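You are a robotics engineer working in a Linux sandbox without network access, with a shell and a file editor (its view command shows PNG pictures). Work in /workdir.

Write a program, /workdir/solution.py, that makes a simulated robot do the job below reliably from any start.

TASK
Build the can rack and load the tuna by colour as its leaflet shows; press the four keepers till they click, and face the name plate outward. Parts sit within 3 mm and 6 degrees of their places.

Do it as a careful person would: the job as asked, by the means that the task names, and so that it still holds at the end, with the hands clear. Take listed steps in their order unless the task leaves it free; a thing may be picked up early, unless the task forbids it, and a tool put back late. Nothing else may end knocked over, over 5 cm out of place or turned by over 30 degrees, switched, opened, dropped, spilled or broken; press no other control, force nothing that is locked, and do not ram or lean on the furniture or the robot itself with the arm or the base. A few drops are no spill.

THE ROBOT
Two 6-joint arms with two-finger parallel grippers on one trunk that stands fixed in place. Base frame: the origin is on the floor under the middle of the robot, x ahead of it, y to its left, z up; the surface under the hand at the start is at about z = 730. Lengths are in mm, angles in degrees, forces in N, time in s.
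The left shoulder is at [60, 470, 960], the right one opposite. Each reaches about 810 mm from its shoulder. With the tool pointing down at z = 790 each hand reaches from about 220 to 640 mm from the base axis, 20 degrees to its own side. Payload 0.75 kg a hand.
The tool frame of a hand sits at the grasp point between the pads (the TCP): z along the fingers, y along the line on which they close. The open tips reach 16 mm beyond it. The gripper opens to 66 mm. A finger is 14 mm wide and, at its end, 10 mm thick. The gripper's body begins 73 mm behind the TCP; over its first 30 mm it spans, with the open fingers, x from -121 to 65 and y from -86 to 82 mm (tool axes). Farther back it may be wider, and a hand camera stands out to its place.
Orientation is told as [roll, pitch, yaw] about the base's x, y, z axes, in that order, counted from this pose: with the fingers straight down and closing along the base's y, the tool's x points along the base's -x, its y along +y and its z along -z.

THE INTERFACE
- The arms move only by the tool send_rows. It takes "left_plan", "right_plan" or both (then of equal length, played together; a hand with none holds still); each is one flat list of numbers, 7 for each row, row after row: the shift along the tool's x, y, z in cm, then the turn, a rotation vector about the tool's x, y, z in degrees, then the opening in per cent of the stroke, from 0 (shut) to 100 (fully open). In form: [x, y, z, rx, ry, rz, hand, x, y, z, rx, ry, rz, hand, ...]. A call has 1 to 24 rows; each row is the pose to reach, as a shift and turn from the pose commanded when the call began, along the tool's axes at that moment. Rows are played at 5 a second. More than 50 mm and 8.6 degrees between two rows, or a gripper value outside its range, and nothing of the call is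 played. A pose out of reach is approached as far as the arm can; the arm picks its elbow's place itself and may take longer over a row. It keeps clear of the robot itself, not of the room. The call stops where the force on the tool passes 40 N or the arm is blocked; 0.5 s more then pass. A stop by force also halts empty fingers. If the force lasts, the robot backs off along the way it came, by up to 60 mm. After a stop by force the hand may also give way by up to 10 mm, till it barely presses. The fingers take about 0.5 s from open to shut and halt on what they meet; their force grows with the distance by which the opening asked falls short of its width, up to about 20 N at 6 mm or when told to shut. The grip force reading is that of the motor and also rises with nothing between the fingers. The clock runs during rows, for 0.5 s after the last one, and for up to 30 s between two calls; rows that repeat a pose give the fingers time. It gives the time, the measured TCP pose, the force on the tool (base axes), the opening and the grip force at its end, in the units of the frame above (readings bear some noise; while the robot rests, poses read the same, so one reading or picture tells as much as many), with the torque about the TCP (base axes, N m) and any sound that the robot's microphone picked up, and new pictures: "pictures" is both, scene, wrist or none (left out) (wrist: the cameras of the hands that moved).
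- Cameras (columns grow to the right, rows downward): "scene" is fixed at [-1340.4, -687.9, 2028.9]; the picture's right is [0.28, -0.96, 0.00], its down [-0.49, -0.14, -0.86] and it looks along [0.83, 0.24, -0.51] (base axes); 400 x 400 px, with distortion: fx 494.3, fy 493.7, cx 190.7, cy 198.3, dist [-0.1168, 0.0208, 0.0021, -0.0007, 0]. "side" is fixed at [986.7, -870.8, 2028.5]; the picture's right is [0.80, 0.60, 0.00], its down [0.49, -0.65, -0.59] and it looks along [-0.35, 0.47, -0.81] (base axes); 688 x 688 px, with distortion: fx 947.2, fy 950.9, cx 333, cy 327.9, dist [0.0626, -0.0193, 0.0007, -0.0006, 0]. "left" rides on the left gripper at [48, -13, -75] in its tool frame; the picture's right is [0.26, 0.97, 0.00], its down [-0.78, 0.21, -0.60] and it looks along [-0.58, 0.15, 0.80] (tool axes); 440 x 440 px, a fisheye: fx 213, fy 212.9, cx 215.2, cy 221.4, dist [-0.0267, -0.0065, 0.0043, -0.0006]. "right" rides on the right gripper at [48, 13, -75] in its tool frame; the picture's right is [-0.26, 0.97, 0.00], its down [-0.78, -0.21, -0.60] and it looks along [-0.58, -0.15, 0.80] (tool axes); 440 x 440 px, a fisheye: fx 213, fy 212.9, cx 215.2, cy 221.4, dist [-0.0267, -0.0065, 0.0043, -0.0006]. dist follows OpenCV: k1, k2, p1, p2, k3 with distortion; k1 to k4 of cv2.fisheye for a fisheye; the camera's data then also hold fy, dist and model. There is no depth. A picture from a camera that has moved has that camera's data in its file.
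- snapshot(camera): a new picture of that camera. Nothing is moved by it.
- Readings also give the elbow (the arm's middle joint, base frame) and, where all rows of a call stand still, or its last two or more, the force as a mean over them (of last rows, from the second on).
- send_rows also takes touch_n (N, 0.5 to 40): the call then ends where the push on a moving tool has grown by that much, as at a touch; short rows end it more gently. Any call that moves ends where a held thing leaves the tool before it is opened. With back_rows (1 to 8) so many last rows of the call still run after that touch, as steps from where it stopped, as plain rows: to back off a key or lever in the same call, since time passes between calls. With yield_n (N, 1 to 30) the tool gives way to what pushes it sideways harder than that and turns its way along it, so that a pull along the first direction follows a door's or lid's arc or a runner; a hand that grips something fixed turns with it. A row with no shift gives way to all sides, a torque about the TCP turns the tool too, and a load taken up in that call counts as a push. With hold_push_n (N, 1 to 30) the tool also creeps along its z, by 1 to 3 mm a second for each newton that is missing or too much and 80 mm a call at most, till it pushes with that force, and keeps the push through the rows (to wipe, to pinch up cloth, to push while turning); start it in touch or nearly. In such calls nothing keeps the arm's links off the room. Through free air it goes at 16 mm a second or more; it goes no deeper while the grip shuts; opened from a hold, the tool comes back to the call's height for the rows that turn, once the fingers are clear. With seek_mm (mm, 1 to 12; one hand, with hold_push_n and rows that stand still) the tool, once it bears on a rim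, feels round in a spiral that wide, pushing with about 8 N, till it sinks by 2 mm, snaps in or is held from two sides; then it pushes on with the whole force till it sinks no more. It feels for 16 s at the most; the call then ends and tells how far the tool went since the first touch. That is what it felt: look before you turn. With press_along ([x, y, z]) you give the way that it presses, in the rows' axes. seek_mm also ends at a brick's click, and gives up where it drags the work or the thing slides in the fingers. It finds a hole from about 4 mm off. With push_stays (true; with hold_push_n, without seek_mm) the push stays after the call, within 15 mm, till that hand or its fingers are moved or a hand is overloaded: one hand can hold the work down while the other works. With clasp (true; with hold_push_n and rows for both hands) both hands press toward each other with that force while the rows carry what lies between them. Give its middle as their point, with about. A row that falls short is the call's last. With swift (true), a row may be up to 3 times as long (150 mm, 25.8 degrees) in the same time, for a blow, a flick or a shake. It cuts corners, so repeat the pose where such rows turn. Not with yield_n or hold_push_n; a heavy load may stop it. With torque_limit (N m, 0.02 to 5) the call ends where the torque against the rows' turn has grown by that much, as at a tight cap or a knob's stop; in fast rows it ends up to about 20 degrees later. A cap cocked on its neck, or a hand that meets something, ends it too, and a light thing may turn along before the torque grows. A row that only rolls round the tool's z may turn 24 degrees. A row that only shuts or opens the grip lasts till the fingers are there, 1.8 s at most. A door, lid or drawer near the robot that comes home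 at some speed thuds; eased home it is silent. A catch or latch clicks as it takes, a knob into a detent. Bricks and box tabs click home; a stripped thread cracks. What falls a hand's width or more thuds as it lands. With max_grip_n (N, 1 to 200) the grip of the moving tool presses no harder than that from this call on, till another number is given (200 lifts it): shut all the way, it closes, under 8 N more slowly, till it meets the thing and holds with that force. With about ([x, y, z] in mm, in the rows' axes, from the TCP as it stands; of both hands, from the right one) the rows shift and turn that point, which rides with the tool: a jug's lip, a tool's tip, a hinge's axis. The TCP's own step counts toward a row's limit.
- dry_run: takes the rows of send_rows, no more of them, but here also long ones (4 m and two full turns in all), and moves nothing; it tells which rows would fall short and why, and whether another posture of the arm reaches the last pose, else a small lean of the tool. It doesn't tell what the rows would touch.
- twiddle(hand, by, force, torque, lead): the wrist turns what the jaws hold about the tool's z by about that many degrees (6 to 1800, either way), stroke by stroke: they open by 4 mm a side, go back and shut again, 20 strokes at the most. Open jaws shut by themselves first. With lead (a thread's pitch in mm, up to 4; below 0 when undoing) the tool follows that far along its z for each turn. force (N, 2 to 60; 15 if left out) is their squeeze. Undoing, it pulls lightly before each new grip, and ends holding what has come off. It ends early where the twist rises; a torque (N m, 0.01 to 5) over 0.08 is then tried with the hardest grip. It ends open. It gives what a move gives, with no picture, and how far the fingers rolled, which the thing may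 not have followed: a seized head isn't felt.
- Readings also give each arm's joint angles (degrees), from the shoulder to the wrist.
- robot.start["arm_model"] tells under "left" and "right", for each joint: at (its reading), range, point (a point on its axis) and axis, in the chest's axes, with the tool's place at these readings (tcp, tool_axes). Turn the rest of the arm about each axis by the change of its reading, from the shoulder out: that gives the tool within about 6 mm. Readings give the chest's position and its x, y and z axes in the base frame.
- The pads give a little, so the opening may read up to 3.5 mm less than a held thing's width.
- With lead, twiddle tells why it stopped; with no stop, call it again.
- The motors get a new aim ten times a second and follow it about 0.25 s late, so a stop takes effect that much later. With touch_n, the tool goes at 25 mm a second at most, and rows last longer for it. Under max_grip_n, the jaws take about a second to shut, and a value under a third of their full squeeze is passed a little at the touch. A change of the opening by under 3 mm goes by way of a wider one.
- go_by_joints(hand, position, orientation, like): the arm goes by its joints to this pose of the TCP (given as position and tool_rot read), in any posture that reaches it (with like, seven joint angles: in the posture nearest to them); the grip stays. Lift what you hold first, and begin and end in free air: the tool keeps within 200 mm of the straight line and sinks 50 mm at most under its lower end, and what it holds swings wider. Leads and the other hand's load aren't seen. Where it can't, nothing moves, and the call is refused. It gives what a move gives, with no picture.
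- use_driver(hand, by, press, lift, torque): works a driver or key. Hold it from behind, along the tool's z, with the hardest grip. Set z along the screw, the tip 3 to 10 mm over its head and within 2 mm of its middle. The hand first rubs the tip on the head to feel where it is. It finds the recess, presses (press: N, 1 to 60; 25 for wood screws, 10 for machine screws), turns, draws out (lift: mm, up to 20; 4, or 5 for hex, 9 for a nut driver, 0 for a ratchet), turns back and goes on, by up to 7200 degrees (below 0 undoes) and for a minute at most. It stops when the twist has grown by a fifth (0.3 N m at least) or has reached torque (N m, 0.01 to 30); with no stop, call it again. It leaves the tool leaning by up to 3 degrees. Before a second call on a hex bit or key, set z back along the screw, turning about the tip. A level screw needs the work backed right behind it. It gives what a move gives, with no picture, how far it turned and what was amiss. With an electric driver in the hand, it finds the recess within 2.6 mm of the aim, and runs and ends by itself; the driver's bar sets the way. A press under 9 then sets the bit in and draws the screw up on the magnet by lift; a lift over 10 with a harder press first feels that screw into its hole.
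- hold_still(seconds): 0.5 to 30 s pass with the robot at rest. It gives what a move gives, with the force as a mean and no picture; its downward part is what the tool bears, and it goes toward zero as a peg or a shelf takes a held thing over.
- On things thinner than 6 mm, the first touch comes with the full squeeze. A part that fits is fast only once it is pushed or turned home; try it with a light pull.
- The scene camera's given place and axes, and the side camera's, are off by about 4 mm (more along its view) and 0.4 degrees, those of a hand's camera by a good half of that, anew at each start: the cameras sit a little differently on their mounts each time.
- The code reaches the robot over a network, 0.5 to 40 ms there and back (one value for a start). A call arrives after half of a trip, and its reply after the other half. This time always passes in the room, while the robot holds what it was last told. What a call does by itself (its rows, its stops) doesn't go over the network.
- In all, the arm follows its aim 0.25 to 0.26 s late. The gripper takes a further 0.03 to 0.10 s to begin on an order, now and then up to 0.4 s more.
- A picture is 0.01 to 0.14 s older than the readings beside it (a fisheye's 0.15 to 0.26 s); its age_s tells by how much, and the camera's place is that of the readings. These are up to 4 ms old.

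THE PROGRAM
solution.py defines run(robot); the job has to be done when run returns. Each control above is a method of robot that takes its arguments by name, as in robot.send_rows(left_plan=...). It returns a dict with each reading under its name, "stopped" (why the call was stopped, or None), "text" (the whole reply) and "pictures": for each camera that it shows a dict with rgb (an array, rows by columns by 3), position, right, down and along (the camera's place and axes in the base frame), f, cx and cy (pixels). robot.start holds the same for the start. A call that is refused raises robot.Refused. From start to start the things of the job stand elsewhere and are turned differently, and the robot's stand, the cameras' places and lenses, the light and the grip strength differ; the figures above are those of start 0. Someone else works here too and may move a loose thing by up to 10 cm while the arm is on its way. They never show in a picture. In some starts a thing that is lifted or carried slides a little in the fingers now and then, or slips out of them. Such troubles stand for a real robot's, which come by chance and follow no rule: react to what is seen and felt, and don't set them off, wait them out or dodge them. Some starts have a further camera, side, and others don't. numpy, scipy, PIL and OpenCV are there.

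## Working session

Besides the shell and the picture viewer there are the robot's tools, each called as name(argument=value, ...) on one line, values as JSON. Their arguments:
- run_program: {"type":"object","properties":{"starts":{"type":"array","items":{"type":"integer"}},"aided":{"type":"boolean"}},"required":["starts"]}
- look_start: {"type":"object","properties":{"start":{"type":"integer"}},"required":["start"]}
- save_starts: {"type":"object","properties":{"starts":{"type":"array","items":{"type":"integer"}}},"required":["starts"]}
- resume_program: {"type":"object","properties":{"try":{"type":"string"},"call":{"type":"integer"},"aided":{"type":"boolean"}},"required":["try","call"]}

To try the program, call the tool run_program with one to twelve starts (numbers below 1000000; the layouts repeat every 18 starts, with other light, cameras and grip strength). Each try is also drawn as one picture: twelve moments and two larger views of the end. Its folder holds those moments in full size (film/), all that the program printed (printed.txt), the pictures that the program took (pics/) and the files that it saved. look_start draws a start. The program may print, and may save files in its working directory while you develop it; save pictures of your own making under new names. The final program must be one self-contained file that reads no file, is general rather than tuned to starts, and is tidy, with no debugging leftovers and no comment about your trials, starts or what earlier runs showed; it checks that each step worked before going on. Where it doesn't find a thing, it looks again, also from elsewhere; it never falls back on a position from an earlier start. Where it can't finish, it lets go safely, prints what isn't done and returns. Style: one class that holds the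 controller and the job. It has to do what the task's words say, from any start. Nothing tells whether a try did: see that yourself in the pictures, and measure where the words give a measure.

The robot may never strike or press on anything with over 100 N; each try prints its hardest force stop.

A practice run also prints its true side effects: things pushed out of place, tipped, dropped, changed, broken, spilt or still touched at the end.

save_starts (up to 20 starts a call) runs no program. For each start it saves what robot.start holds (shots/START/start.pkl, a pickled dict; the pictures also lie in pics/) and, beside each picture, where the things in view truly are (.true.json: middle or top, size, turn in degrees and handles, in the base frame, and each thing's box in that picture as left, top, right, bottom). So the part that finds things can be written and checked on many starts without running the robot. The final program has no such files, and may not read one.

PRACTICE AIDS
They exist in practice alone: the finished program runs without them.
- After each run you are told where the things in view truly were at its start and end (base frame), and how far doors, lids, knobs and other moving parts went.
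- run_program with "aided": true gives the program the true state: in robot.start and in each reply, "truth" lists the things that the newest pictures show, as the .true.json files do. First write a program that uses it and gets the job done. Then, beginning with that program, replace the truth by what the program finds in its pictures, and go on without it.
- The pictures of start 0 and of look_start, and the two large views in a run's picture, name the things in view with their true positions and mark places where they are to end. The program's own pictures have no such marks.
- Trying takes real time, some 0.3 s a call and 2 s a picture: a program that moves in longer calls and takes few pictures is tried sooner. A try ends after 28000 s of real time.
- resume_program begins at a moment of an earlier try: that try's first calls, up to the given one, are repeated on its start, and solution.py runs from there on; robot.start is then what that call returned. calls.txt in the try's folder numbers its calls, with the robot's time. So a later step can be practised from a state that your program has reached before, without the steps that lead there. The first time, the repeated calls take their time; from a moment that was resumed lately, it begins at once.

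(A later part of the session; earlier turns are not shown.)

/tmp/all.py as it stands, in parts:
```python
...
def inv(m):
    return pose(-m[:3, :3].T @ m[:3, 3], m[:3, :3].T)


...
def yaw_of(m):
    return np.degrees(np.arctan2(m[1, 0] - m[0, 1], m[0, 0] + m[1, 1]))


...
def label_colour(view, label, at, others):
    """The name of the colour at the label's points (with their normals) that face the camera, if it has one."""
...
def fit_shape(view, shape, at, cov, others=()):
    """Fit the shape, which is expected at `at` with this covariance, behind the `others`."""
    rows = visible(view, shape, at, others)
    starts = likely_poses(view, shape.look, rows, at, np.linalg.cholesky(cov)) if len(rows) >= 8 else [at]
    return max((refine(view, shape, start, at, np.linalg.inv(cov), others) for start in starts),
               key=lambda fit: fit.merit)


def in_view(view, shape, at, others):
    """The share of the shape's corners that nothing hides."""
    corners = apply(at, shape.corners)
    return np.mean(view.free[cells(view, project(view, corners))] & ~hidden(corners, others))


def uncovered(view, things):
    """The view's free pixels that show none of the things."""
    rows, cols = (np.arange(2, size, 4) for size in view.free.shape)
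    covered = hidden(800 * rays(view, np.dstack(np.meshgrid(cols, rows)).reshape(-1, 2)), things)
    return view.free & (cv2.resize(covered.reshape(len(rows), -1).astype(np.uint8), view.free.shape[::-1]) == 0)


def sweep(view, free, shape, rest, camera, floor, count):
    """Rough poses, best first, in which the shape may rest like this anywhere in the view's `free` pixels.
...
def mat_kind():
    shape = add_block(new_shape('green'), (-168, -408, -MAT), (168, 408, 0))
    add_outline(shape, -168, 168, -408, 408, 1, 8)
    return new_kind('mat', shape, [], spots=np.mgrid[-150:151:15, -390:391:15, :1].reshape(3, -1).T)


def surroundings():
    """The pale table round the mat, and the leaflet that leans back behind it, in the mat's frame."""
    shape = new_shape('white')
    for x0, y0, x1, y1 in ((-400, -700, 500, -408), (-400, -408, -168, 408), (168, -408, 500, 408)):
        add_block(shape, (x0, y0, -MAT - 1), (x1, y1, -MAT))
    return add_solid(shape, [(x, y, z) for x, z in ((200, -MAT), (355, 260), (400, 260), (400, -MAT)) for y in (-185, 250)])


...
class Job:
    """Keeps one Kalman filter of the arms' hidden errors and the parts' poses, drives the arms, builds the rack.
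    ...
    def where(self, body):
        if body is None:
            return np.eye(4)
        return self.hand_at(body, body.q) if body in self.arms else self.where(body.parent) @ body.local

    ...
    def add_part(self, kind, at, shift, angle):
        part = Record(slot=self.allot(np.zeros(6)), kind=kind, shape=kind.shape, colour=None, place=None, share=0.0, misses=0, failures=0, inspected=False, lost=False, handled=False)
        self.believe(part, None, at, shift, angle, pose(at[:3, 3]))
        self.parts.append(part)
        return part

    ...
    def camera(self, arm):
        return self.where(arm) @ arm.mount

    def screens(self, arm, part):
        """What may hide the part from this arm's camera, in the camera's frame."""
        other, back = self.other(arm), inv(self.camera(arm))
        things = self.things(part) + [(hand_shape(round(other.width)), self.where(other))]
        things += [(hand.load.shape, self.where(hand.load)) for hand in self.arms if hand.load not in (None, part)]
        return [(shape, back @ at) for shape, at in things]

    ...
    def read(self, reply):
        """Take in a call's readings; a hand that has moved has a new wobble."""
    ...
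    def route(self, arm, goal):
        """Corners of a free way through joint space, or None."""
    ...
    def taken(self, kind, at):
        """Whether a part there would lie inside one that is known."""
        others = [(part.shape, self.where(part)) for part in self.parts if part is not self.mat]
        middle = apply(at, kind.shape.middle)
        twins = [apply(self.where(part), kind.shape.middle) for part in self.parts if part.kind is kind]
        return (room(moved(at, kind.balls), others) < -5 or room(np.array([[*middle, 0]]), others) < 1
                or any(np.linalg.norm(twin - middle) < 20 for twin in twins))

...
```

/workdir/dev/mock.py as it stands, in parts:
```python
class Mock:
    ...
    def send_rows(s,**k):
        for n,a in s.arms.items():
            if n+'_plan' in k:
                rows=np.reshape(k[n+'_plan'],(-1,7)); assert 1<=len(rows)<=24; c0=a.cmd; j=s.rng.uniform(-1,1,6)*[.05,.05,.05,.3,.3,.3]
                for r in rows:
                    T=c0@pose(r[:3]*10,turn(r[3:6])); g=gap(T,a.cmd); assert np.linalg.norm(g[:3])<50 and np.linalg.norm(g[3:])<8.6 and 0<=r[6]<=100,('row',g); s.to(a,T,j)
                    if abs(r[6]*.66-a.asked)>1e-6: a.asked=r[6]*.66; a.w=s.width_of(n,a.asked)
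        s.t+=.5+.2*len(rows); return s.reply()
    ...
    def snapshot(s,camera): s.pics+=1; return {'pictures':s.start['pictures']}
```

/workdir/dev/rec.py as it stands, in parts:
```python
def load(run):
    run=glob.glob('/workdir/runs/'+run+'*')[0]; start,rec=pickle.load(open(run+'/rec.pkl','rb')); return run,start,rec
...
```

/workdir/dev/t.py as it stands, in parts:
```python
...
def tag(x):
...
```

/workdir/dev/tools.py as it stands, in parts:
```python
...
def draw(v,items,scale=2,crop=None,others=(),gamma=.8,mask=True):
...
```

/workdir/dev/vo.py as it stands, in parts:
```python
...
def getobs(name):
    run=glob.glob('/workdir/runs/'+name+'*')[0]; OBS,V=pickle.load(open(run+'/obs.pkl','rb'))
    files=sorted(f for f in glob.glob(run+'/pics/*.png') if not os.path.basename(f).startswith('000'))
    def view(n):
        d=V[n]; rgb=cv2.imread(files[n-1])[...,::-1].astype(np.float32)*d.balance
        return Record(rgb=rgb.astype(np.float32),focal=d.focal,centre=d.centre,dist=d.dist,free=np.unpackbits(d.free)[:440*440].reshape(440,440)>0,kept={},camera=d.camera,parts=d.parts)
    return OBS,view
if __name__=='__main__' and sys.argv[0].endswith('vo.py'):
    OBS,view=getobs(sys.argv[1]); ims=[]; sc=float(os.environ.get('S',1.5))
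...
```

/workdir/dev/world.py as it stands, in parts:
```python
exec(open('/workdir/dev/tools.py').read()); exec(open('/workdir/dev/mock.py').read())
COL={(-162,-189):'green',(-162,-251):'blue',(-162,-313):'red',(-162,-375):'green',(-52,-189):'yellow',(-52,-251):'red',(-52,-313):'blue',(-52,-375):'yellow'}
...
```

View /workdir/v/a.png

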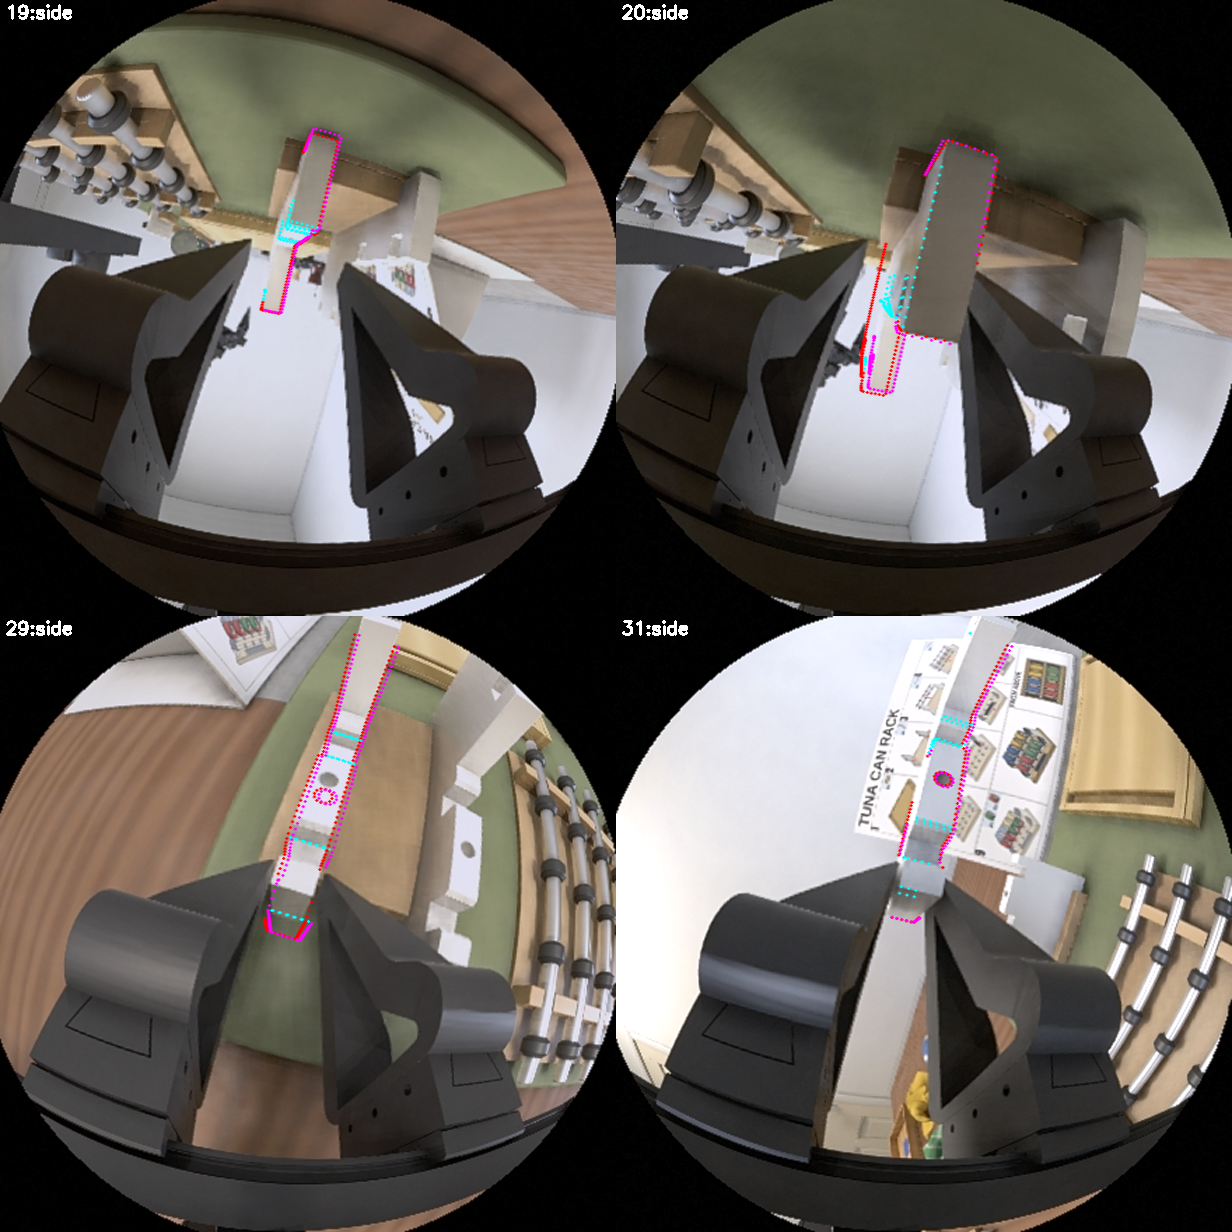

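```bash
cd /workdir; python dev/lg.py 012_start0 199 225 | cut -c1-130; echo; python dev/lg.py 012_start5 48 70 | cut -c1-130; echo;  python dev/lg.py 012_start5 237 300 | cut -c1-130; python dev/lg.py 012_start5 0 40 | grep disc | cut -c1-130
```

```text
199/71 check R rod22 0.78 @(0.4 -0.5 -0.5)(-0.3 0 -0.1)
199/71 judge R rod22 OK
199/71 fill #4rod
199/71 plan -> [L(0 25 0) c2.5 p22, R(0 25 0) c2.8 p16, R(0 25 0) c2.0 p22]
199/71 pick L(0 25 0) c2.5 p22
202/72 check L rod21 0.74
204/73 check L rod21 0.73
206/74 check L rod21 0.67
208/74 grab rod21 L(0 25 0) c2.5 p22 -> True width 8.8
210/75 check L rod21 0.71
210/75 plan -> [L(-0 25 -1) c0 p, R(0 25 0) c2.7 p16, R(0 25 0) c2.1 p22]
210/75 hand_over rod21 R(0 25 0) c2.7 p16
213/76 check L rod21 0.66
213/76 travel R (471 -50 941) -> False
213/76 grab rod21 R(0 25 0) c2.7 p16 -> False width 21.7
213/76 plan -> [L(0 26 -1) c0 p, R(0 25 0) c2.5 p16, R(0 25 0) c2.1 p22]
213/76 hand_over rod21 R(0 25 0) c2.5 p16
215/77 check L rod21 0.66
215/77 travel R (470 -51 941) -> False
215/77 grab rod21 R(0 25 0) c2.5 p16 -> False width 21.7
215/77 plan -> [L(0 26 -1) c0 p, R(0 25 0) c2.5 p16, R(0 25 0) c2.1 p22]
215/77 hand_over rod21 R(0 25 0) c2.5 p16
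217/78 check L rod21 0.65
217/78 travel R (470 -51 941) -> False
217/78 grab rod21 R(0 25 0) c2.5 p16 -> False width 21.7
217/78 plan -> [L(0 26 -1) c0 p, R(0 25 0) c2.5 p16, R(0 25 0) c2.1 p22]
217/78 hand_over rod21 R(0 25 0) c2.5 p16
219/79 check L rod21 0.67
222/80 check R rod21 0.58
224/81 check R rod21 0.59

48/21 check L side23 0.86
48/21 plan -> [L(40 0 69) c0 p, R(14 0 60) c5.8 p16, R(14 0 60) c1.3 p22]
48/21 hand_over side23 R(14 0 60) c5.8 p16
52/22 check L side23 0.56
52/22 travel R (416 -24 953) -> False
52/22 grab side23 R(14 0 60) c5.8 p16 -> False width 66.1
52/22 plan -> [L(40 0 69) c0 p, R(14 0 60) c5.5 p16, R(14 0 60) c1.3 p22]
52/22 hand_over side23 R(14 0 60) c5.5 p16
54/23 check L side23 0.57
54/23 travel R (416 -24 954) -> False
54/23 grab side23 R(14 0 60) c5.5 p16 -> False width 66.1
54/23 plan -> [L(40 0 69) c0 p, R(14 0 60) c5.5 p16, R(14 0 60) c1.3 p22]
54/23 hand_over side23 R(14 0 60) c5.5 p16
56/24 check L side23 0.56
60/25 check R side23 -> False share 0.56
62/26 check R side23 -> False share 0.56
63/26 grab side23 R(14 0 60) c5.5 p16 -> True width 11.8
69/27 check R side23 -> False share 0.56
69/27 plan -> [R(13 0 62) c0 p, R(13 0 62) c1.2 p22]
69/27 put side23 #0side R(13 0 62) c1.2 p22

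237/92 check R ke29 0.76 @(0.4 0 -0.4)(-0.1 0.5 0.2)
237/92 judge R ke29 OK
237/92 fill #8ke
237/92 plan -> [R(25 3 6) c1.9 p22, L(0 0 3) c4.8 p16, L(0 0 3) c1.4 p22]
237/92 inspect ke27
239/93 forget ke27
241/94 forget ke18
241/94 plan -> [R(25 0 8) c1.4 p22, L(0 0 3) c5.2 p16, L(0 0 3) c1.7 p22]
241/94 inspect ke14
243/95 forget ke14
245/96 disc ke -> [ke31] (554 -287 755)0.70
245/96 plan -> [R(27 0 7) c4.0 p22, L(0 0 3) c4.7 p16, L(0 0 3) c1.0 p22]
245/96 inspect ke19
247/97 forget ke19
247/97 disc ke -> [ke32] (700 -362 739)0.83
247/97 plan -> [R(25 0 8) c4.4 p22, L(0 0 3) c5.2 p16, L(0 0 3) c1.7 p22]
247/97 inspect ke31
249/98 forget ke31
251/99 disc ke -> [ke33] (554 -287 754)0.70
251/99 plan -> [R(26 0 8) c5.0 p22, L(0 0 3) c4.7 p16, L(0 0 3) c1.4 p22]
251/99 pick R(26 0 8) c5.0 p22
253/100 check R ke32 0.59
255/101 check R ke32 0.59
257/102 check R ke32 0.68
258/102 grab ke32 R(26 0 8) c5.0 p22 -> True width 11.3
260/103 check R ke32 0.83
260/103 plan -> [R(26 0 6) c0 p, L(0 0 3) c4.7 p16, L(0 0 3) c1.4 p22]
260/103 hand_over ke32 L(0 0 3) c4.7 p16
262/104 check R ke32 0.82
264/105 check L ke32 0.72
266/106 check L ke32 0.82
267/106 grab ke32 L(0 0 3) c4.7 p16 -> True width 17.4
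271/107 check L ke32 0.85
271/107 plan -> [L(-0 -0 2) c0 p, L(-0 -0 2) c1.7 p22]
271/107 put ke32 #8ke L(-0 -0 2) c1.7 p22
275/108 check L ke32 0.69 @(0.5 -0.2 33.7)(0.2 0.2 -0.3)
277/109 check L ke32 0.55 @(0.1 -0.7 17.3)(-0.3 0 -0.1)
278/109 seat L [2] left (1.3 -1.7 1.0)F(-0 2 5) push 3
279/109 !! send_rows None ['heard: snap']
279/109 seat L [1] left (0.3 0.5 0.3)F(8 -6 8) push 16
280/110 check L ke32 0.64 @(0.2 -0.2 0.1)(-0.1 0.1 -0.2)
282/110 !! send_rows None ['heard: pop']
284/111 check L ke32 0.69 @(0.5 -0.8 0.2)(-0.1 0.2 -0.3)
284/111 judge L ke32 OK
284/111 fill #9ke
284/111 plan -> [R(0 0 3) c7.0 p22, R(0 0 3) c0.8 p22]
284/111 inspect ke33
286/112 forget ke33
288/113 disc ke -> [ke34] (554 -287 755)0.70
288/113 plan -> [R(0 0 3) c10.1 p22, R(0 0 3) c0.7 p22]
288/113 inspect ke34
290/114 forget ke34
292/115 disc ke -> [ke35] (555 -287 755)0.68
292/115 plan
292/115 inspect ke17
295/116 forget ke17
297/117 disc ke -> [ke36] (366 -480 739)0.51
297/117 plan
297/117 inspect ke30
299/118 forget ke30
299/118 disc ke -> [ke37] (476 -469 741)0.52
299/118 plan
299/118 inspect ke36
9/3 disc can -> [can11, can12] green(365 -432 778)0.97 green(368 -247 778)0.89
9/3 disc can -> [can6, can7, can8, can9] red(477 -310 779)1.00 yellow(477 -248 779)1.00 red(366 -370 779)1.00 blue(477 -372 778)1.
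9/3 disc ke -> [ke13, ke14] (562 -456 754)0.68 (553 -282 753)0.62 [11s cpu]
11/4 disc can -> [can15] yellow(477 -433 779)0.91
11/4 disc ke -> [ke17, ke18] (382 -467 739)0.52 (450 -479 740)0.55
13/5 disc ke -> [ke19, ke20] (697 -356 741)0.69 (635 -302 753)0.60
17/7 disc rod -> [rod21, rod22] (477 227 759)0.72 (437 229 759)0.72
17/7 disc side -> [side23, side24] (563 223 746)0.86 (616 222 745)0.76
19/8 disc rod -> [rod25, rod26] (361 224 760)0.73 (400 223 760)0.64
32/14 disc ke -> [ke27] (588 -462 751)0.67
```

```bash
cd /workdir; export OMP_NUM_THREADS=1; (python dev/ob.py 012_start5 330 & python dev/ob.py 012_start10 650; wait); (python dev/ob.py 012_start9 650 & python dev/ob.py 012_start7 210; wait); python - <<'E'
import cv2,numpy as np,glob
ims=[]
for n in range(18):
    f=glob.glob(f'/workdir/shots/{n}/pics/000_side.png')
    if f: ims.append(cv2.putText(cv2.resize(cv2.imread(f[0]),(440,440),interpolation=cv2.INTER_AREA),str(n),(5,25),0,.8,(0,0,255),2))
ims+=[ims[0]*0]*(-len(ims)%4); cv2.imwrite('/workdir/v/a.png',np.vstack([np.hstack(ims[k:k+4]) for k in range(0,len(ims),4)])); print(len(ims))
E
```

```text
636 140
RuntimeError('cap')
1257 134
RuntimeError('cap')
526 76
ValueError('a cannot be empty unless no samples are taken')
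678 151
16
```

```bash
cd /workdir; python - <<'E'
import pickle,numpy as np
s,rec=pickle.load(open('/workdir/runs/012_start5/rec.pkl','rb'))
for k in list(range(276,284))+list(range(208,215))+list(range(230,237)):
    n,kw,r=rec[k]
    if n!='send_rows': print(k+1,n); continue
    a='left' if 'left_plan' in kw else 'right'; rows=np.reshape(kw[a+'_plan'],(-1,7))
    print(k+1,a,len(rows),(rows[-1]*[10,10,10,1,1,1,.66]).round(1),r[a+'_position'],r[a+'_tool_rot'],r[a+'_wrist_force'],r[a+'_width'],[l for l in r['text'].splitlines() if 'heard' in l])
E
K=1 S=1.4 python dev/vo.py 012_start5 110:ke 111:ke 112 113:ke
```

```text
277 snapshot
278 left 16 [-11.6   1.9  13.5   0.1   0.1  -0.1   0. ] [508.3, 82.6, 793.0] [-1.2, 43.6, -175.3] [-0.1, 1.5, 5.2] 17.4 []
279 left 10 [-18.3 -10.8   5.4   1.6  -2.4   0.7   0. ] [507.2, 84.7, 792.3] [-1.8, 43.2, -176.0] [8.0, -6.5, 8.2] 17.4 ['heard: snap']
280 snapshot
281 left 2 [ 31.5  10.2 -18.9  -2.4   3.1  -1.    0. ] [506.8, 84.0, 792.1] [-2.0, 43.0, -176.4] [4.4, -2.6, -5.5] 17.4 []
282 left 2 [ 0.   0.   0.   0.   0.   0.  30.4] [506.9, 85.1, 792.7] [-2.4, 43.1, -176.5] [2.7, -2.2, -3.0] 30.3 ['heard: pop']
283 left 5 [ -3.8  -4.  -54.5   0.4  -0.3  -0.1  30.4] [468.5, 83.3, 831.5] [-2.2, 43.3, -176.3] [5.2, -6.6, -3.9] 30.3 []
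284 snapshot
209 snapshot
210 left 16 [17.1  2.4 17.1 -0.6  0.5  0.2  0. ] [586.9, 80.4, 840.6] [0.2, -41.1, 4.8] [-1.8, 3.3, 4.9] 17.3 ['heard: snap']
211 snapshot
212 left 2 [-8.2 -1.3 -4.5  0.5 -1.2 -0.6  0. ] [586.9, 80.1, 840.4] [0.1, -41.2, 5.0] [-0.7, 2.0, 1.9] 17.3 []
213 left 2 [ 0.   0.   0.   0.   0.   0.  30.4] [586.6, 79.2, 839.1] [-0.2, -41.1, 5.0] [1.9, -3.1, 0.8] 30.6 []
214 left 5 [ -8.    0.6 -66.8   0.8  -1.   -1.   30.4] [548.0, 78.2, 878.7] [-0.2, -41.2, 5.1] [7.6, -7.5, -2.6] 30.6 []
215 snapshot
231 snapshot
232 right 16 [ 9.5 -2.  21.3  0.5  0.8 -0.3  0. ] [578.5, -161.9, 850.0] [1.8, -16.9, -1.5] [0.1, -1.1, 7.2] 17.5 ['heard: snap']
233 snapshot
234 right 2 [-4.5  1.6 -5.6 -0.3 -1.  -0.1  0. ] [578.5, -161.7, 850.0] [1.6, -17.2, -1.5] [-1.5, -2.0, 5.6] 17.5 []
235 right 2 [ 0.   0.   0.   0.   0.   0.  30.4] [576.7, -162.1, 846.1] [1.4, -16.5, -1.5] [-4.1, -2.9, 1.3] 30.4 []
236 right 5 [ -9.1   4.9 -71.8  -1.   -1.3  -0.1  30.4] [565.4, -163.1, 899.7] [1.5, -16.6, -1.6] [0.3, -0.2, -3.2] 30.4 []
237 snapshot
110 keeper32 share 0.64 seen 218 merit 0.64 [ 0.1  0.1  0.   0.1  0.1 -0. ] sig [0.3 0.5 0.7 1.2 0.6 0.3]
111 keeper32 share 0.69 seen 192 merit 0.69 [ 0.2 -0.8 -0.1  0.   0.1 -0.1] sig [1.6 1.6 1.6 1.5 1.5 1.5]
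112 plinth4 share 0.97 seen 160 merit 0.97 [ 0.  -0.   0.1  0.  -0.   0. ] sig [0.8 1.1 1.1 0.2 0.3 0.3]
112 mat5 share 0.97 seen 286 merit 0.97 [ 0.1 -0.3 -0.1 -0.   0.1 -0.1] sig [0.8 1.1 1.1 0.2 0.2 0.2]
112 can6 share 0.88 seen 113 merit 0.88 [-0.4  0.4  0.5  0.   0.   0. ] sig [0.8 0.7 0.8 1.5 0.6 0.6]
112 can7 share 0.88 seen 118 merit 0.88 [ 0.1  0.3 -0.2  0.  -0.1 -0. ] sig [0.5 0.6 0.7 1.5 0.6 0.6]
112 can8 share 0.00 seen 0 merit 0.00 [0. 0. 0. 0. 0. 0.] sig [0.6 0.7 0.6 1.5 0.7 0.8]
112 can9 share 0.31 seen 32 merit 0.31 [ 0.  -0.1 -0.1  0.  -0.   0. ] sig [0.5 0.6 0.6 1.5 0.9 0.7]
112 can10 share 0.00 seen 0 merit 0.00 [0. 0. 0. 0. 0. 0.] sig [0.6 0.7 0.6 1.5 0.8 0.8]
112 can11 share 0.00 seen 0 merit 0.00 [0. 0. 0. 0. 0. 0.] sig [0.6 0.7 0.7 1.5 0.7 0.8]
112 can12 share 0.00 seen 0 merit 0.00 [0. 0. 0. 0. 0. 0.] sig [0.7 0.9 0.8 1.5 0.9 1. ]
112 can15 share 0.00 seen 0 merit 0.00 [0. 0. 0. 0. 0. 0.] sig [0.5 0.6 0.7 1.5 0.7 0.6]
112 keeper17 share 0.00 seen 0 merit 0.00 [0. 0. 0. 0. 0. 0.] sig [1.  2.5 3.3 5.3 2.8 2.7]
112 rod21 share 0.00 seen 0 merit 0.00 [0. 0. 0. 0. 0. 0.] sig [0.7 0.6 0.9 1.5 0.6 0.3]
112 rod22 share 0.00 seen 0 merit 0.00 [0. 0. 0. 0. 0. 0.] sig [0.8 0.9 1.1 1.5 0.7 0.5]
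112 side23 share 0.95 seen 85 merit 0.95 [-0.   0.   0.1  0.   0.  -0. ] sig [0.6 0.5 0.7 0.4 0.4 0.3]
112 side24 share 0.00 seen 0 merit 0.00 [0. 0. 0. 0. 0. 0.] sig [0.6 0.7 0.9 0.4 0.3 0.3]
112 rod25 share 0.00 seen 0 merit 0.00 [0. 0. 0. 0. 0. 0.] sig [0.5 0.5 0.7 1.5 0.5 0.3]
112 rod26 share 0.62 seen 13 merit 0.62 [ 0.   0.  -0.1  0.  -0.  -0. ] sig [0.5 0.5 0.7 1.5 0.5 0.3]
112 keeper28 share 0.00 seen 0 merit 0.00 [0. 0. 0. 0. 0. 0.] sig [0.7 0.8 1.6 0.7 0.8 1. ]
112 keeper29 share 0.84 seen 13 merit 0.84 [ 0.   0.  -0.1 -0.  -0.  -0. ] sig [0.6 0.5 0.7 0.8 0.6 0.8]
112 keeper30 share 0.00 seen 0 merit 0.00 [0. 0. 0. 0. 0. 0.] sig [2.2 5.4 6.9 5.8 1.5 2.7]
112 keeper32 share 0.00 seen 0 merit 0.00 [0. 0. 0. 0. 0. 0.] sig [0.6 1.  1.3 1.2 0.8 1. ]
113 keeper17 share 0.07 seen 37 merit 0.07 [ 0.2 -0.3  0.7  0.6 -0.4 -0.3] sig [1.7 1.9 3.4 4.8 3.8 2.5]
113 keeper28 share 0.00 seen 0 merit 0.00 [0. 0. 0. 0. 0. 0.] sig [1.1 0.9 1.3 1.  0.8 0.7]
113 keeper29 share 0.66 seen 209 merit 0.66 [ 0.1 -0.1 -0.1  0.   0.1 -0. ] sig [0.5 0.6 0.7 0.8 0.8 0.6]
113 keeper30 share 0.00 seen 0 merit 0.00 [0. 0. 0. 0. 0. 0.] sig [5.3 5.3 5.  4.6 4.2 1.9]
113 keeper32 share 0.00 seen 0 merit 0.00 [0. 0. 0. 0. 0. 0.] sig [0.6 0.8 1.3 1.2 1.1 0.7]
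113 keeper34 share 0.70 seen 168 merit 0.70 [ 0.1  0.3 -0.6  0.2  0.1  0.1] sig [8.  7.1 5.5 6.  5.5 4.7]
```

View /workdir/v/a.png

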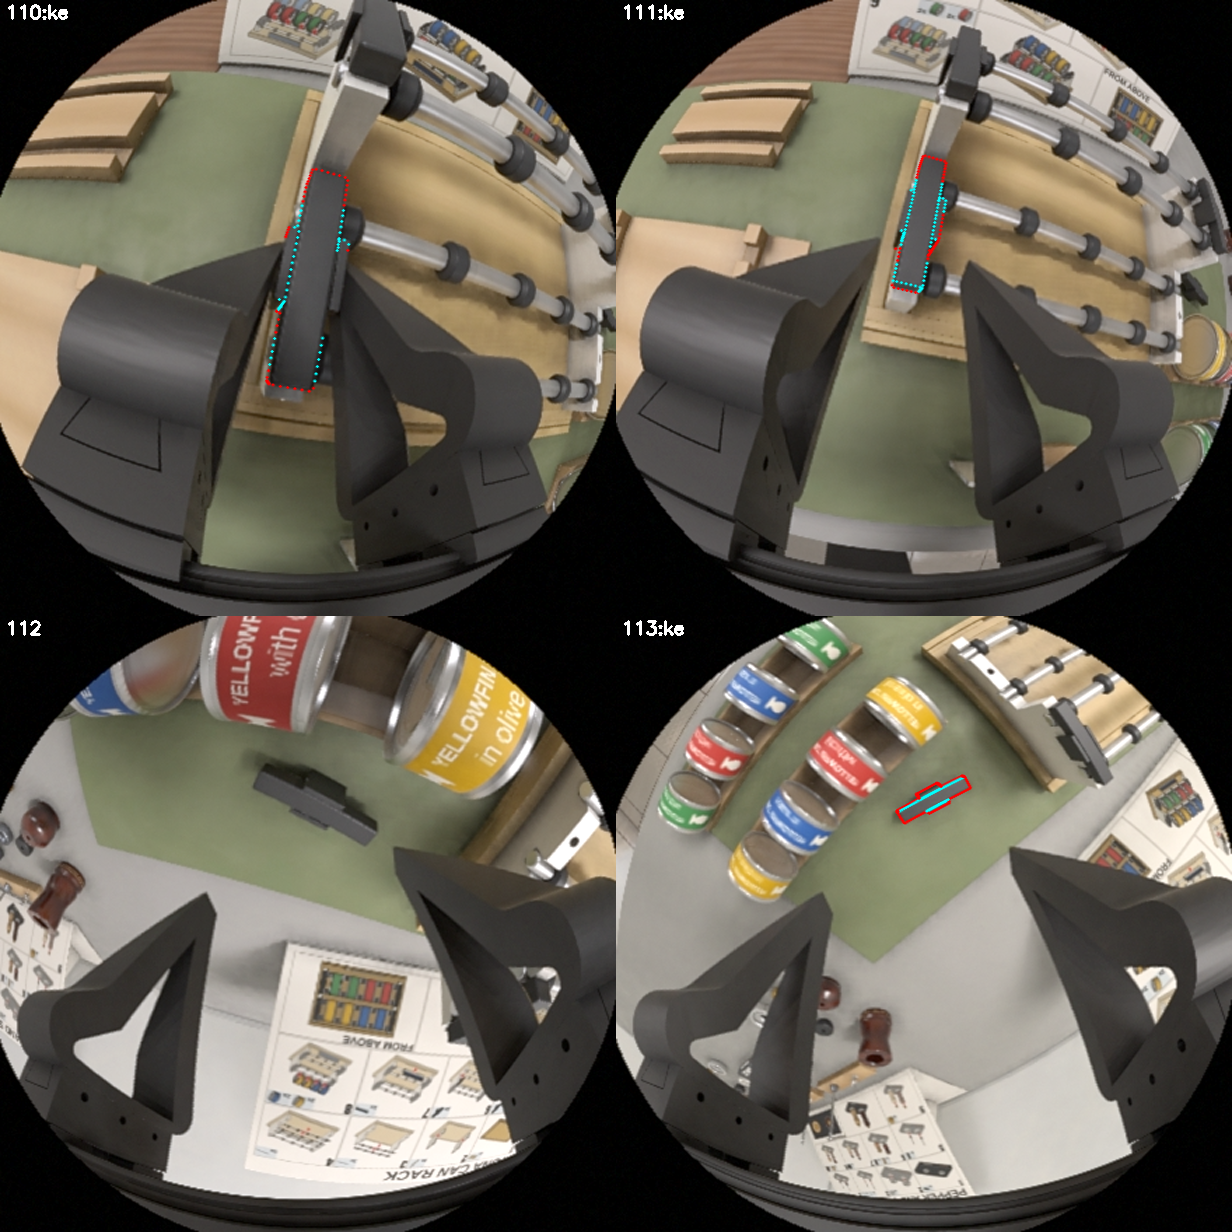

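```bash
cd /workdir
python dev/lg.py 012_start9 309 400 | cut -c1-130 | grep -v 'check R can.*[0-9]$'; echo; python dev/lg.py 012_start10 346 400 -h| cut -c1-150
```

```text
309/115 check R plate27 1.00 @(0 -0.3 -0.8)(0.6 -0.1 0.2)
309/115 judge R plate27 OK
309/115 fill #11can
309/115 plan -> [R(0 0 11) c1.2 p15, R(0 0 11) c1.2 p22]
309/115 pick R(0 0 11) c1.2 p15
314/117 grab can7 R(0 0 11) c1.2 p15 -> True width 32.5
316/118 plan -> [R(-0 0 11) c0 p, R(-0 0 11) c1.2 p22]
316/118 put can7 #11can R(-0 0 11) c1.2 p22
318/119 check R can7 0.97 @(-1.9 1.1 44.7)(-0.3 0 0.2)
320/120 check R can7 0.99 @(-0.3 1.2 26.6)(-0.2 0 0.1)
321/120 seat R [2] left (0.9 0.2 0.7)F(2 1 3) push 0
322/121 check R can7 1.00 @(1.1 0.1 0.6)(0.1 0 -0.1)
326/122 check R can7 0.98 @(1.8 0 0.0)(0 0 0.2)
326/122 judge R can7 OK
326/122 fill #12can
326/122 plan -> [R(0 0 17) c1.2 p15, R(0 0 17) c4.3 p6]
326/122 pick R(0 0 17) c1.2 p15
331/124 grab can9 R(0 0 17) c1.2 p15 -> True width 32.6
333/125 plan -> [R(-1 0 17) c0 p, R(-1 0 17) c4.2 p6]
333/125 put can9 #12can R(-1 0 17) c4.2 p6
335/126 check R can9 0.93 @(-0.4 0 44.4)(0.1 0 -0.3)
337/127 check R can9 0.96 @(-0.3 -0.1 24.2)(-0.2 0 0)
338/127 seat R [2] left (1.2 0.1 1.4)F(1 1 2) push 0
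339/128 check R can9 0.99 @(0.9 0 0.7)(0.1 0 -0.2)
343/129 check R can9 0.98 @(1.6 -1.3 -0.1)(-0.1 0 0.2)
343/129 judge R can9 OK
343/129 fill #13can
343/129 plan -> [R(0 0 17) c0.7 p22, R(0 0 17) c4.0 p6]
343/129 pick R(0 0 17) c0.7 p22
349/131 grab can6 R(0 0 17) c0.7 p22 -> True width 32.8
351/132 plan -> [R(0 0 18) c0 p, R(0 0 18) c4.0 p6]
351/132 put can6 #13can R(0 0 18) c4.0 p6
354/133 check R can6 0.97 @(-1.3 -1.0 44.3)(-0.2 0 0.1)
356/134 check R can6 0.99 @(1.2 0.5 28.0)(-0.1 0 0.3)
357/134 seat R [2] left (0.4 0.9 -0.2)F(4 3 5) push 0
358/135 check R can6 1.00 @(-0.3 0.9 0.4)(0.1 0 0.3)
362/136 check R can6 1.00 @(-0.7 0.5 0.3)(-0.1 0 0.0)
362/136 judge R can6 OK
362/136 fill #14can
362/136 plan -> [R(0 0 17) c1.4 p15, R(0 0 17) c3.1 p6]
362/136 pick R(0 0 17) c1.4 p15
368/138 grab can10 R(0 0 17) c1.4 p15 -> True width 32.5
370/139 plan -> [R(-2 0 16) c0 p, R(-2 0 16) c3.3 p6]
370/139 put can10 #14can R(-2 0 16) c3.3 p6
372/140 check R can10 1.00 @(0.2 -0.7 44.3)(-0.3 0 0.0)
374/141 check R can10 1.00 @(0.1 -0.3 25.8)(-0.1 0 -0.1)
375/141 seat R [2] left (0.4 0.5 -0.5)F(2 1 2) push 0
376/142 check R can10 1.00 @(0.4 0.6 -0.6)(-0.1 0 0)
380/143 check R can10 1.00 @(0.2 0.9 -0.9)(-0.4 0 -0.2)
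380/143 judge R can10 OK
380/143 fill #15can
380/143 plan -> [R(0 0 11) c0.7 p22, R(0 0 11) c0.8 p22]
380/143 pick R(0 0 11) c0.7 p22
385/145 grab can14 R(0 0 11) c0.7 p22 -> True width 32.7
387/146 plan -> [R(-0 0 11) c0 p, R(-0 0 11) c0.9 p22]
387/146 put can14 #15can R(-0 0 11) c0.9 p22
390/147 check R can14 1.00 @(0.9 -1.3 44.3)(0.1 0 0.1)
392/148 check R can14 1.00 @(0.7 -1.9 25.1)(-0.2 0 -0.3)
393/148 seat R [2] left (1.0 0.9 0.3)F(3 2 2) push 0
394/149 check R can14 1.00 @(0.8 0.8 0.1)(0.2 0 0.1)
398/150 check R can14 0.99 @(1.4 1.3 -0.4)(-0.1 0 0.1)
398/150 judge R can14 OK
398/150 fill #16can
398/150 plan
398/150 inspect can8
400/151 forget can8
400/151 Traceback (most recent call last):

346/129 check L plate6 0.99 @(0.7 -0.4 0.7)(0.2 -0.3 -0.1)
346/129 judge L plate6 OK
346/129 fill #11can
346/129 plan -> [R(0 0 17) c1.2 p15, L(0 0 11) c3.6 p16, L(0 0 11) c1.1 p22]
346/129 pick R(0 0 17) c1.2 p15
348/130 check R can8 1.00
350/131 check R can8 1.00
351/131 grab can8 R(0 0 17) c1.2 p15 -> True width 32.4
353/132 check R can8 1.00 held (0.1 0 0.3 0.1 0 0.2)
353/132 plan -> [R(1 0 16) c0 p, R(1 0 16) c5.9 p22]
353/132 put can8 #11can R(1 0 16) c5.9 p22
356/133 check R can8 0.93 held (-0.3 0 0.3 0 0.2 0.1) @(-4.0 2.0 46.6)(2.2 0 3.7)
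358/134 check R can8 0.98 held (-0.6 0 0.4 0 0.4 0) @(-0.5 1.2 29.5)(2.5 0 3.5)
360/135 check R can8 0.99 held (-0.8 0.1 0.4 0 0.5 -0.1) @(0 0.9 27.9)(2.1 0 3.6)
361/135 seat R [2] left (0.1 -0.2 1.3)F(-3 -8 3) push 0
362/136 check R can8 0.99 held (-0.8 0.1 0.5 0 0.5 -0.2) @(0.2 0.9 1.6)(2.3 0 3.7)
366/137 check R can8 0.90 @(1.0 2.1 -0.9)(1.1 0 2.9)
366/137 judge R can8 OK
366/137 fill #12can
366/137 plan -> [R(0 0 17) c1.2 p15, L(0 0 17) c3.4 p16, L(0 0 17) c5.2 p6]
366/137 pick R(0 0 17) c1.2 p15
368/138 check R can9 0.99
370/139 check R can9 0.98
371/139 grab can9 R(0 0 17) c1.2 p15 -> True width 32.3
373/140 check R can9 1.00 held (-0.3 -0.1 0.1 0.1 0.2 0.3)
373/140 plan
```

```bash
cd /workdir; cat > dev/jv.py <<'E'
# jobview(run, n, skip) -> (job, view) rebuilt with the current code from obs.pkl
exec(open('/workdir/dev/vo.py').read().split("if __name__")[0]); exec(open('/workdir/dev/mock.py').read())
import re
_J={}
def jobview(name,n,skip=()):
    if name not in _J: _J[name]=getobs(name)[1]
    if 'job' not in _J: _J['job']=Job(Mock(0)); _J['fix']=list(_J['job'].fixtures); _J['cov']=_J['job'].cov.copy(); _J['mat']=mat_kind()
    job=_J['job']; job.parts=[]; job.fixtures=list(_J['fix']); job.cov=_J['cov'].copy(); job.plinth=job.mat=None
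    view=_J[name](n); view.arm=job.arms[1]; job.camera=lambda arm: view.camera
    for a in job.arms: a.q=np.array([90.*a.side,-40,60,0,60,0])
    for t,shape,at in view.parts:
        k=re.sub(r'\d','',t)
        if k in skip: continue
        p=job.add_part(_J['mat'] if k=='mat' else job.kinds[k],at,1,1)
        if k=='mat': job.mat=p; job.fixtures.append(Record(shape=surroundings(),parent=p,local=np.eye(4)))
        if k=='plinth': job.plinth=p
    return job,view
E
cat > dev/k2.py <<'E'
exec(open('/workdir/dev/jv.py').read())
run,kn=sys.argv[1:3]; ims=[]
for n in map(int,sys.argv[3:]):
    job,view=jobview(run,n,[kn]); kind=job.kinds[kn]; camera=view.camera; screens=job.screens(view.arm,None); doubt=kind.doubt
    root=np.kron(np.eye(2),camera[:3,:3].T)*np.r_[4,4,doubt[0],doubt[1],doubt[1],150/kind.shape.radius]
    free=uncovered(view,[(p.shape,inv(camera)@job.where(p)) for p in job.parts if p.kind.grasps]); out=[]
    print('pic',n,'camera',camera[:3,3].round())
    for r,rest in enumerate(kind.rests[:3 if kn=='keeper' else 1]):
        for rough in sweep(view,free,kind.shape,rest,camera,functools.partial(job.floor,anywhere=kn=='keeper'),2*kind.count+8):
            at=inv(camera)@rough; stand=[(kind.stand,at)] if kind.stand and r==0 else []
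            f=fit_shape(view,kind.shape,at,root@root.T,screens+stand)
            if f.seen: out.append((f.merit,f,r,rough,job.taken(kind,rough),in_view(view,kind.shape,at,screens),label_colour(view,kind.label,f.at,screens+stand) if kind.label is not None else ''))
    out.sort(key=lambda o:-o[0])
    for m,f,r,rough,tk,iv,col in out[:4]: print('  rest',r,(camera@f.at)[:3,3].round(),'yaw %.0f merit %.2f seen %.0f paint %.2f weakest %.2f'%(yaw_of(rough),m,f.seen,f.paint,f.weakest),'taken' if tk else '','view %.2f'%iv,col)
    view.rgb=view.rgb.clip(0,255); ims.append(draw(view,[(kind.shape,o[1].at) for o in out[:1]],1.4,mask=False))
w=min(3,len(ims)); ims+=[ims[0]*0]*(-len(ims)%w); cv2.imwrite('/workdir/v/a.png',np.vstack([np.hstack(ims[k:k+w]) for k in range(0,len(ims),w)]))
E
export OMP_NUM_THREADS=1; python dev/k2.py 012_start5 keeper 95 98 112; cp v/a.png v/b.png; for s in 0 5 7; do python dev/k2.py 012_start$s plate 2; cp v/a.png v/c$s.png; done; python - <<'E'
import cv2,numpy as np
cv2.imwrite('/workdir/v/a.png',np.vstack([cv2.imread('/workdir/v/b.png'),np.hstack([cv2.imread('/workdir/v/c%d.png'%s) for s in (0,5,7)])]))
E
```

```text
pic 95 camera [ 474. -286.  892.]
  rest 0 [ 556. -287.  751.] yaw -100 merit 0.77 seen 281 paint 0.70 weakest 0.53  view 1.00 
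  rest 0 [ 555. -287.  752.] yaw -101 merit 0.70 seen 295 paint 0.69 weakest 0.50  view 1.00 
  rest 0 [ 555. -287.  752.] yaw 93 merit 0.62 seen 300 paint 0.67 weakest 0.45  view 1.00 
  rest 2 [ 478. -199.  749.] yaw 0 merit 0.53 seen 64 paint 0.18 weakest 0.41 taken view 0.25 
pic 98 camera [ 474. -286.  893.]
  rest 0 [ 555. -287.  751.] yaw -100 merit 0.77 seen 292 paint 0.66 weakest 0.56  view 1.00 
  rest 0 [ 554. -288.  753.] yaw -105 merit 0.64 seen 320 paint 0.60 weakest 0.54  view 0.92 
  rest 1 [ 550. -286.  756.] yaw 75 merit 0.61 seen 246 paint 0.69 weakest 0.03  view 1.00 
  rest 0 [ 553. -287.  754.] yaw 94 merit 0.56 seen 283 paint 0.67 weakest 0.48  view 1.00 
pic 112 camera [ 474. -287.  893.]
  rest 0 [ 556. -287.  753.] yaw 69 merit 0.76 seen 292 paint 0.74 weakest 0.57  view 1.00 
  rest 0 [ 556. -287.  752.] yaw -104 merit 0.75 seen 291 paint 0.74 weakest 0.54  view 1.00 
  rest 1 [ 552. -286.  757.] yaw 71 merit 0.45 seen 329 paint 0.59 weakest 0.05  view 1.00 
  rest 1 [ 559. -287.  745.] yaw -97 merit 0.38 seen 265 paint 0.48 weakest 0.34  view 1.00 
pic 2 camera [ 287. -110.  985.]
  rest 0 [ 419. -108.  746.] yaw -179 merit 0.89 seen 205 paint 0.98 weakest 0.85  view 1.00 None
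  rest 0 [ 419. -108.  746.] yaw -179 merit 0.89 seen 207 paint 0.98 weakest 0.80  view 1.00 None
  rest 0 [ 420. -109.  746.] yaw -179 merit 0.72 seen 207 paint 0.86 weakest 0.57  view 1.00 None
  rest 0 [ 420. -109.  746.] yaw -180 merit 0.70 seen 207 paint 0.85 weakest 0.55  view 1.00 None
pic 2 camera [192. -53. 957.]
  rest 0 [369. -58. 747.] yaw 176 merit 0.75 seen 213 paint 0.66 weakest 0.69  view 1.00 None
  rest 0 [369. -58. 747.] yaw 177 merit 0.75 seen 213 paint 0.66 weakest 0.69  view 1.00 None
  rest 0 [370. -60. 746.] yaw 179 merit 0.63 seen 212 paint 0.69 weakest 0.54  view 1.00 None
  rest 0 [371. -60. 745.] yaw 179 merit 0.63 seen 210 paint 0.70 weakest 0.54  view 1.00 None
pic 2 camera [197. -58. 957.]
  rest 0 [371. -55. 747.] yaw -178 merit 0.77 seen 215 paint 0.74 weakest 0.73  view 1.00 None
  rest 0 [371. -55. 747.] yaw -179 merit 0.77 seen 215 paint 0.74 weakest 0.70  view 1.00 None
  rest 0 [371. -55. 747.] yaw 2 merit 0.66 seen 373 paint 0.71 weakest 0.60  view 1.00 blue
  rest 0 [372. -56. 746.] yaw -178 merit 0.62 seen 214 paint 0.72 weakest 0.55  view 1.00 None
```

View /workdir/v/a.png

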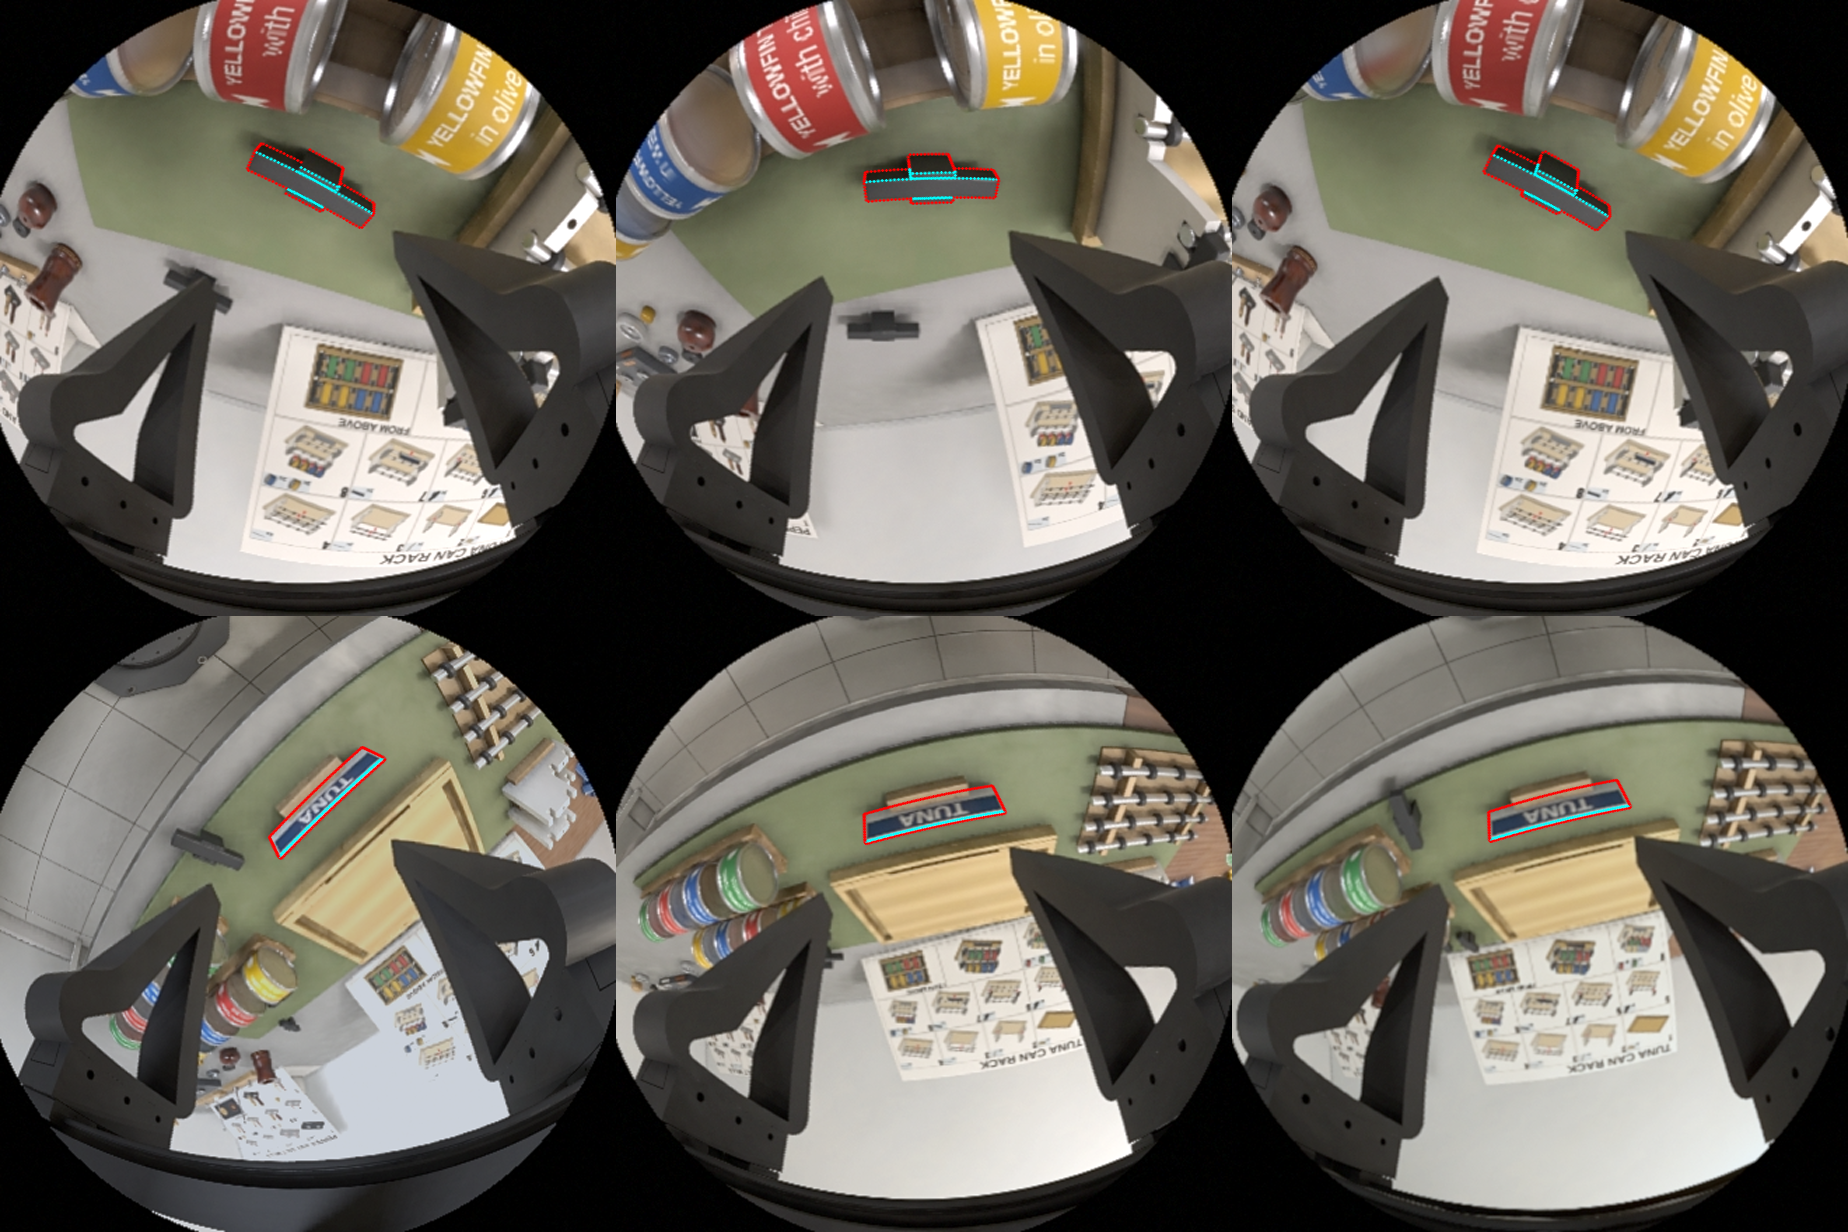

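```bash
cd /workdir; cp solution.py old/dev012.py; cat > solution.py <<'E'
import numpy as np
def run(robot):
    D=np.array([-31.5,-10.2,18.9,2.4,-3.1,1.0]); s=[0.0]
    def go(to,g):
        d=(to-s[0])*D; s[0]=to
        r=robot.send_rows(left_plan=[*(d[:3]/10),*d[3:],g]*2)
        h=[l for l in r['text'].splitlines() if 'heard' in l]
        print('%.2f'%to,g,r['left_position'],np.round(r['left_wrist_force']),r['left_width'],h,r['stopped'] or ''); return h
    go(0,0)
    for k in (.2,.4,.6,.8,1): go(k,0)
    for k in (.6,.3,0,-.2,-.4,-.6,-.8,-1):
        if go(k,0): break
    for k in (0,.2,.4,.6,.8,1): go(k,0)
    go(.3,0); go(.3,46); go(0,46)
    robot.snapshot(camera='left')
E
```

```text
(no output)
```

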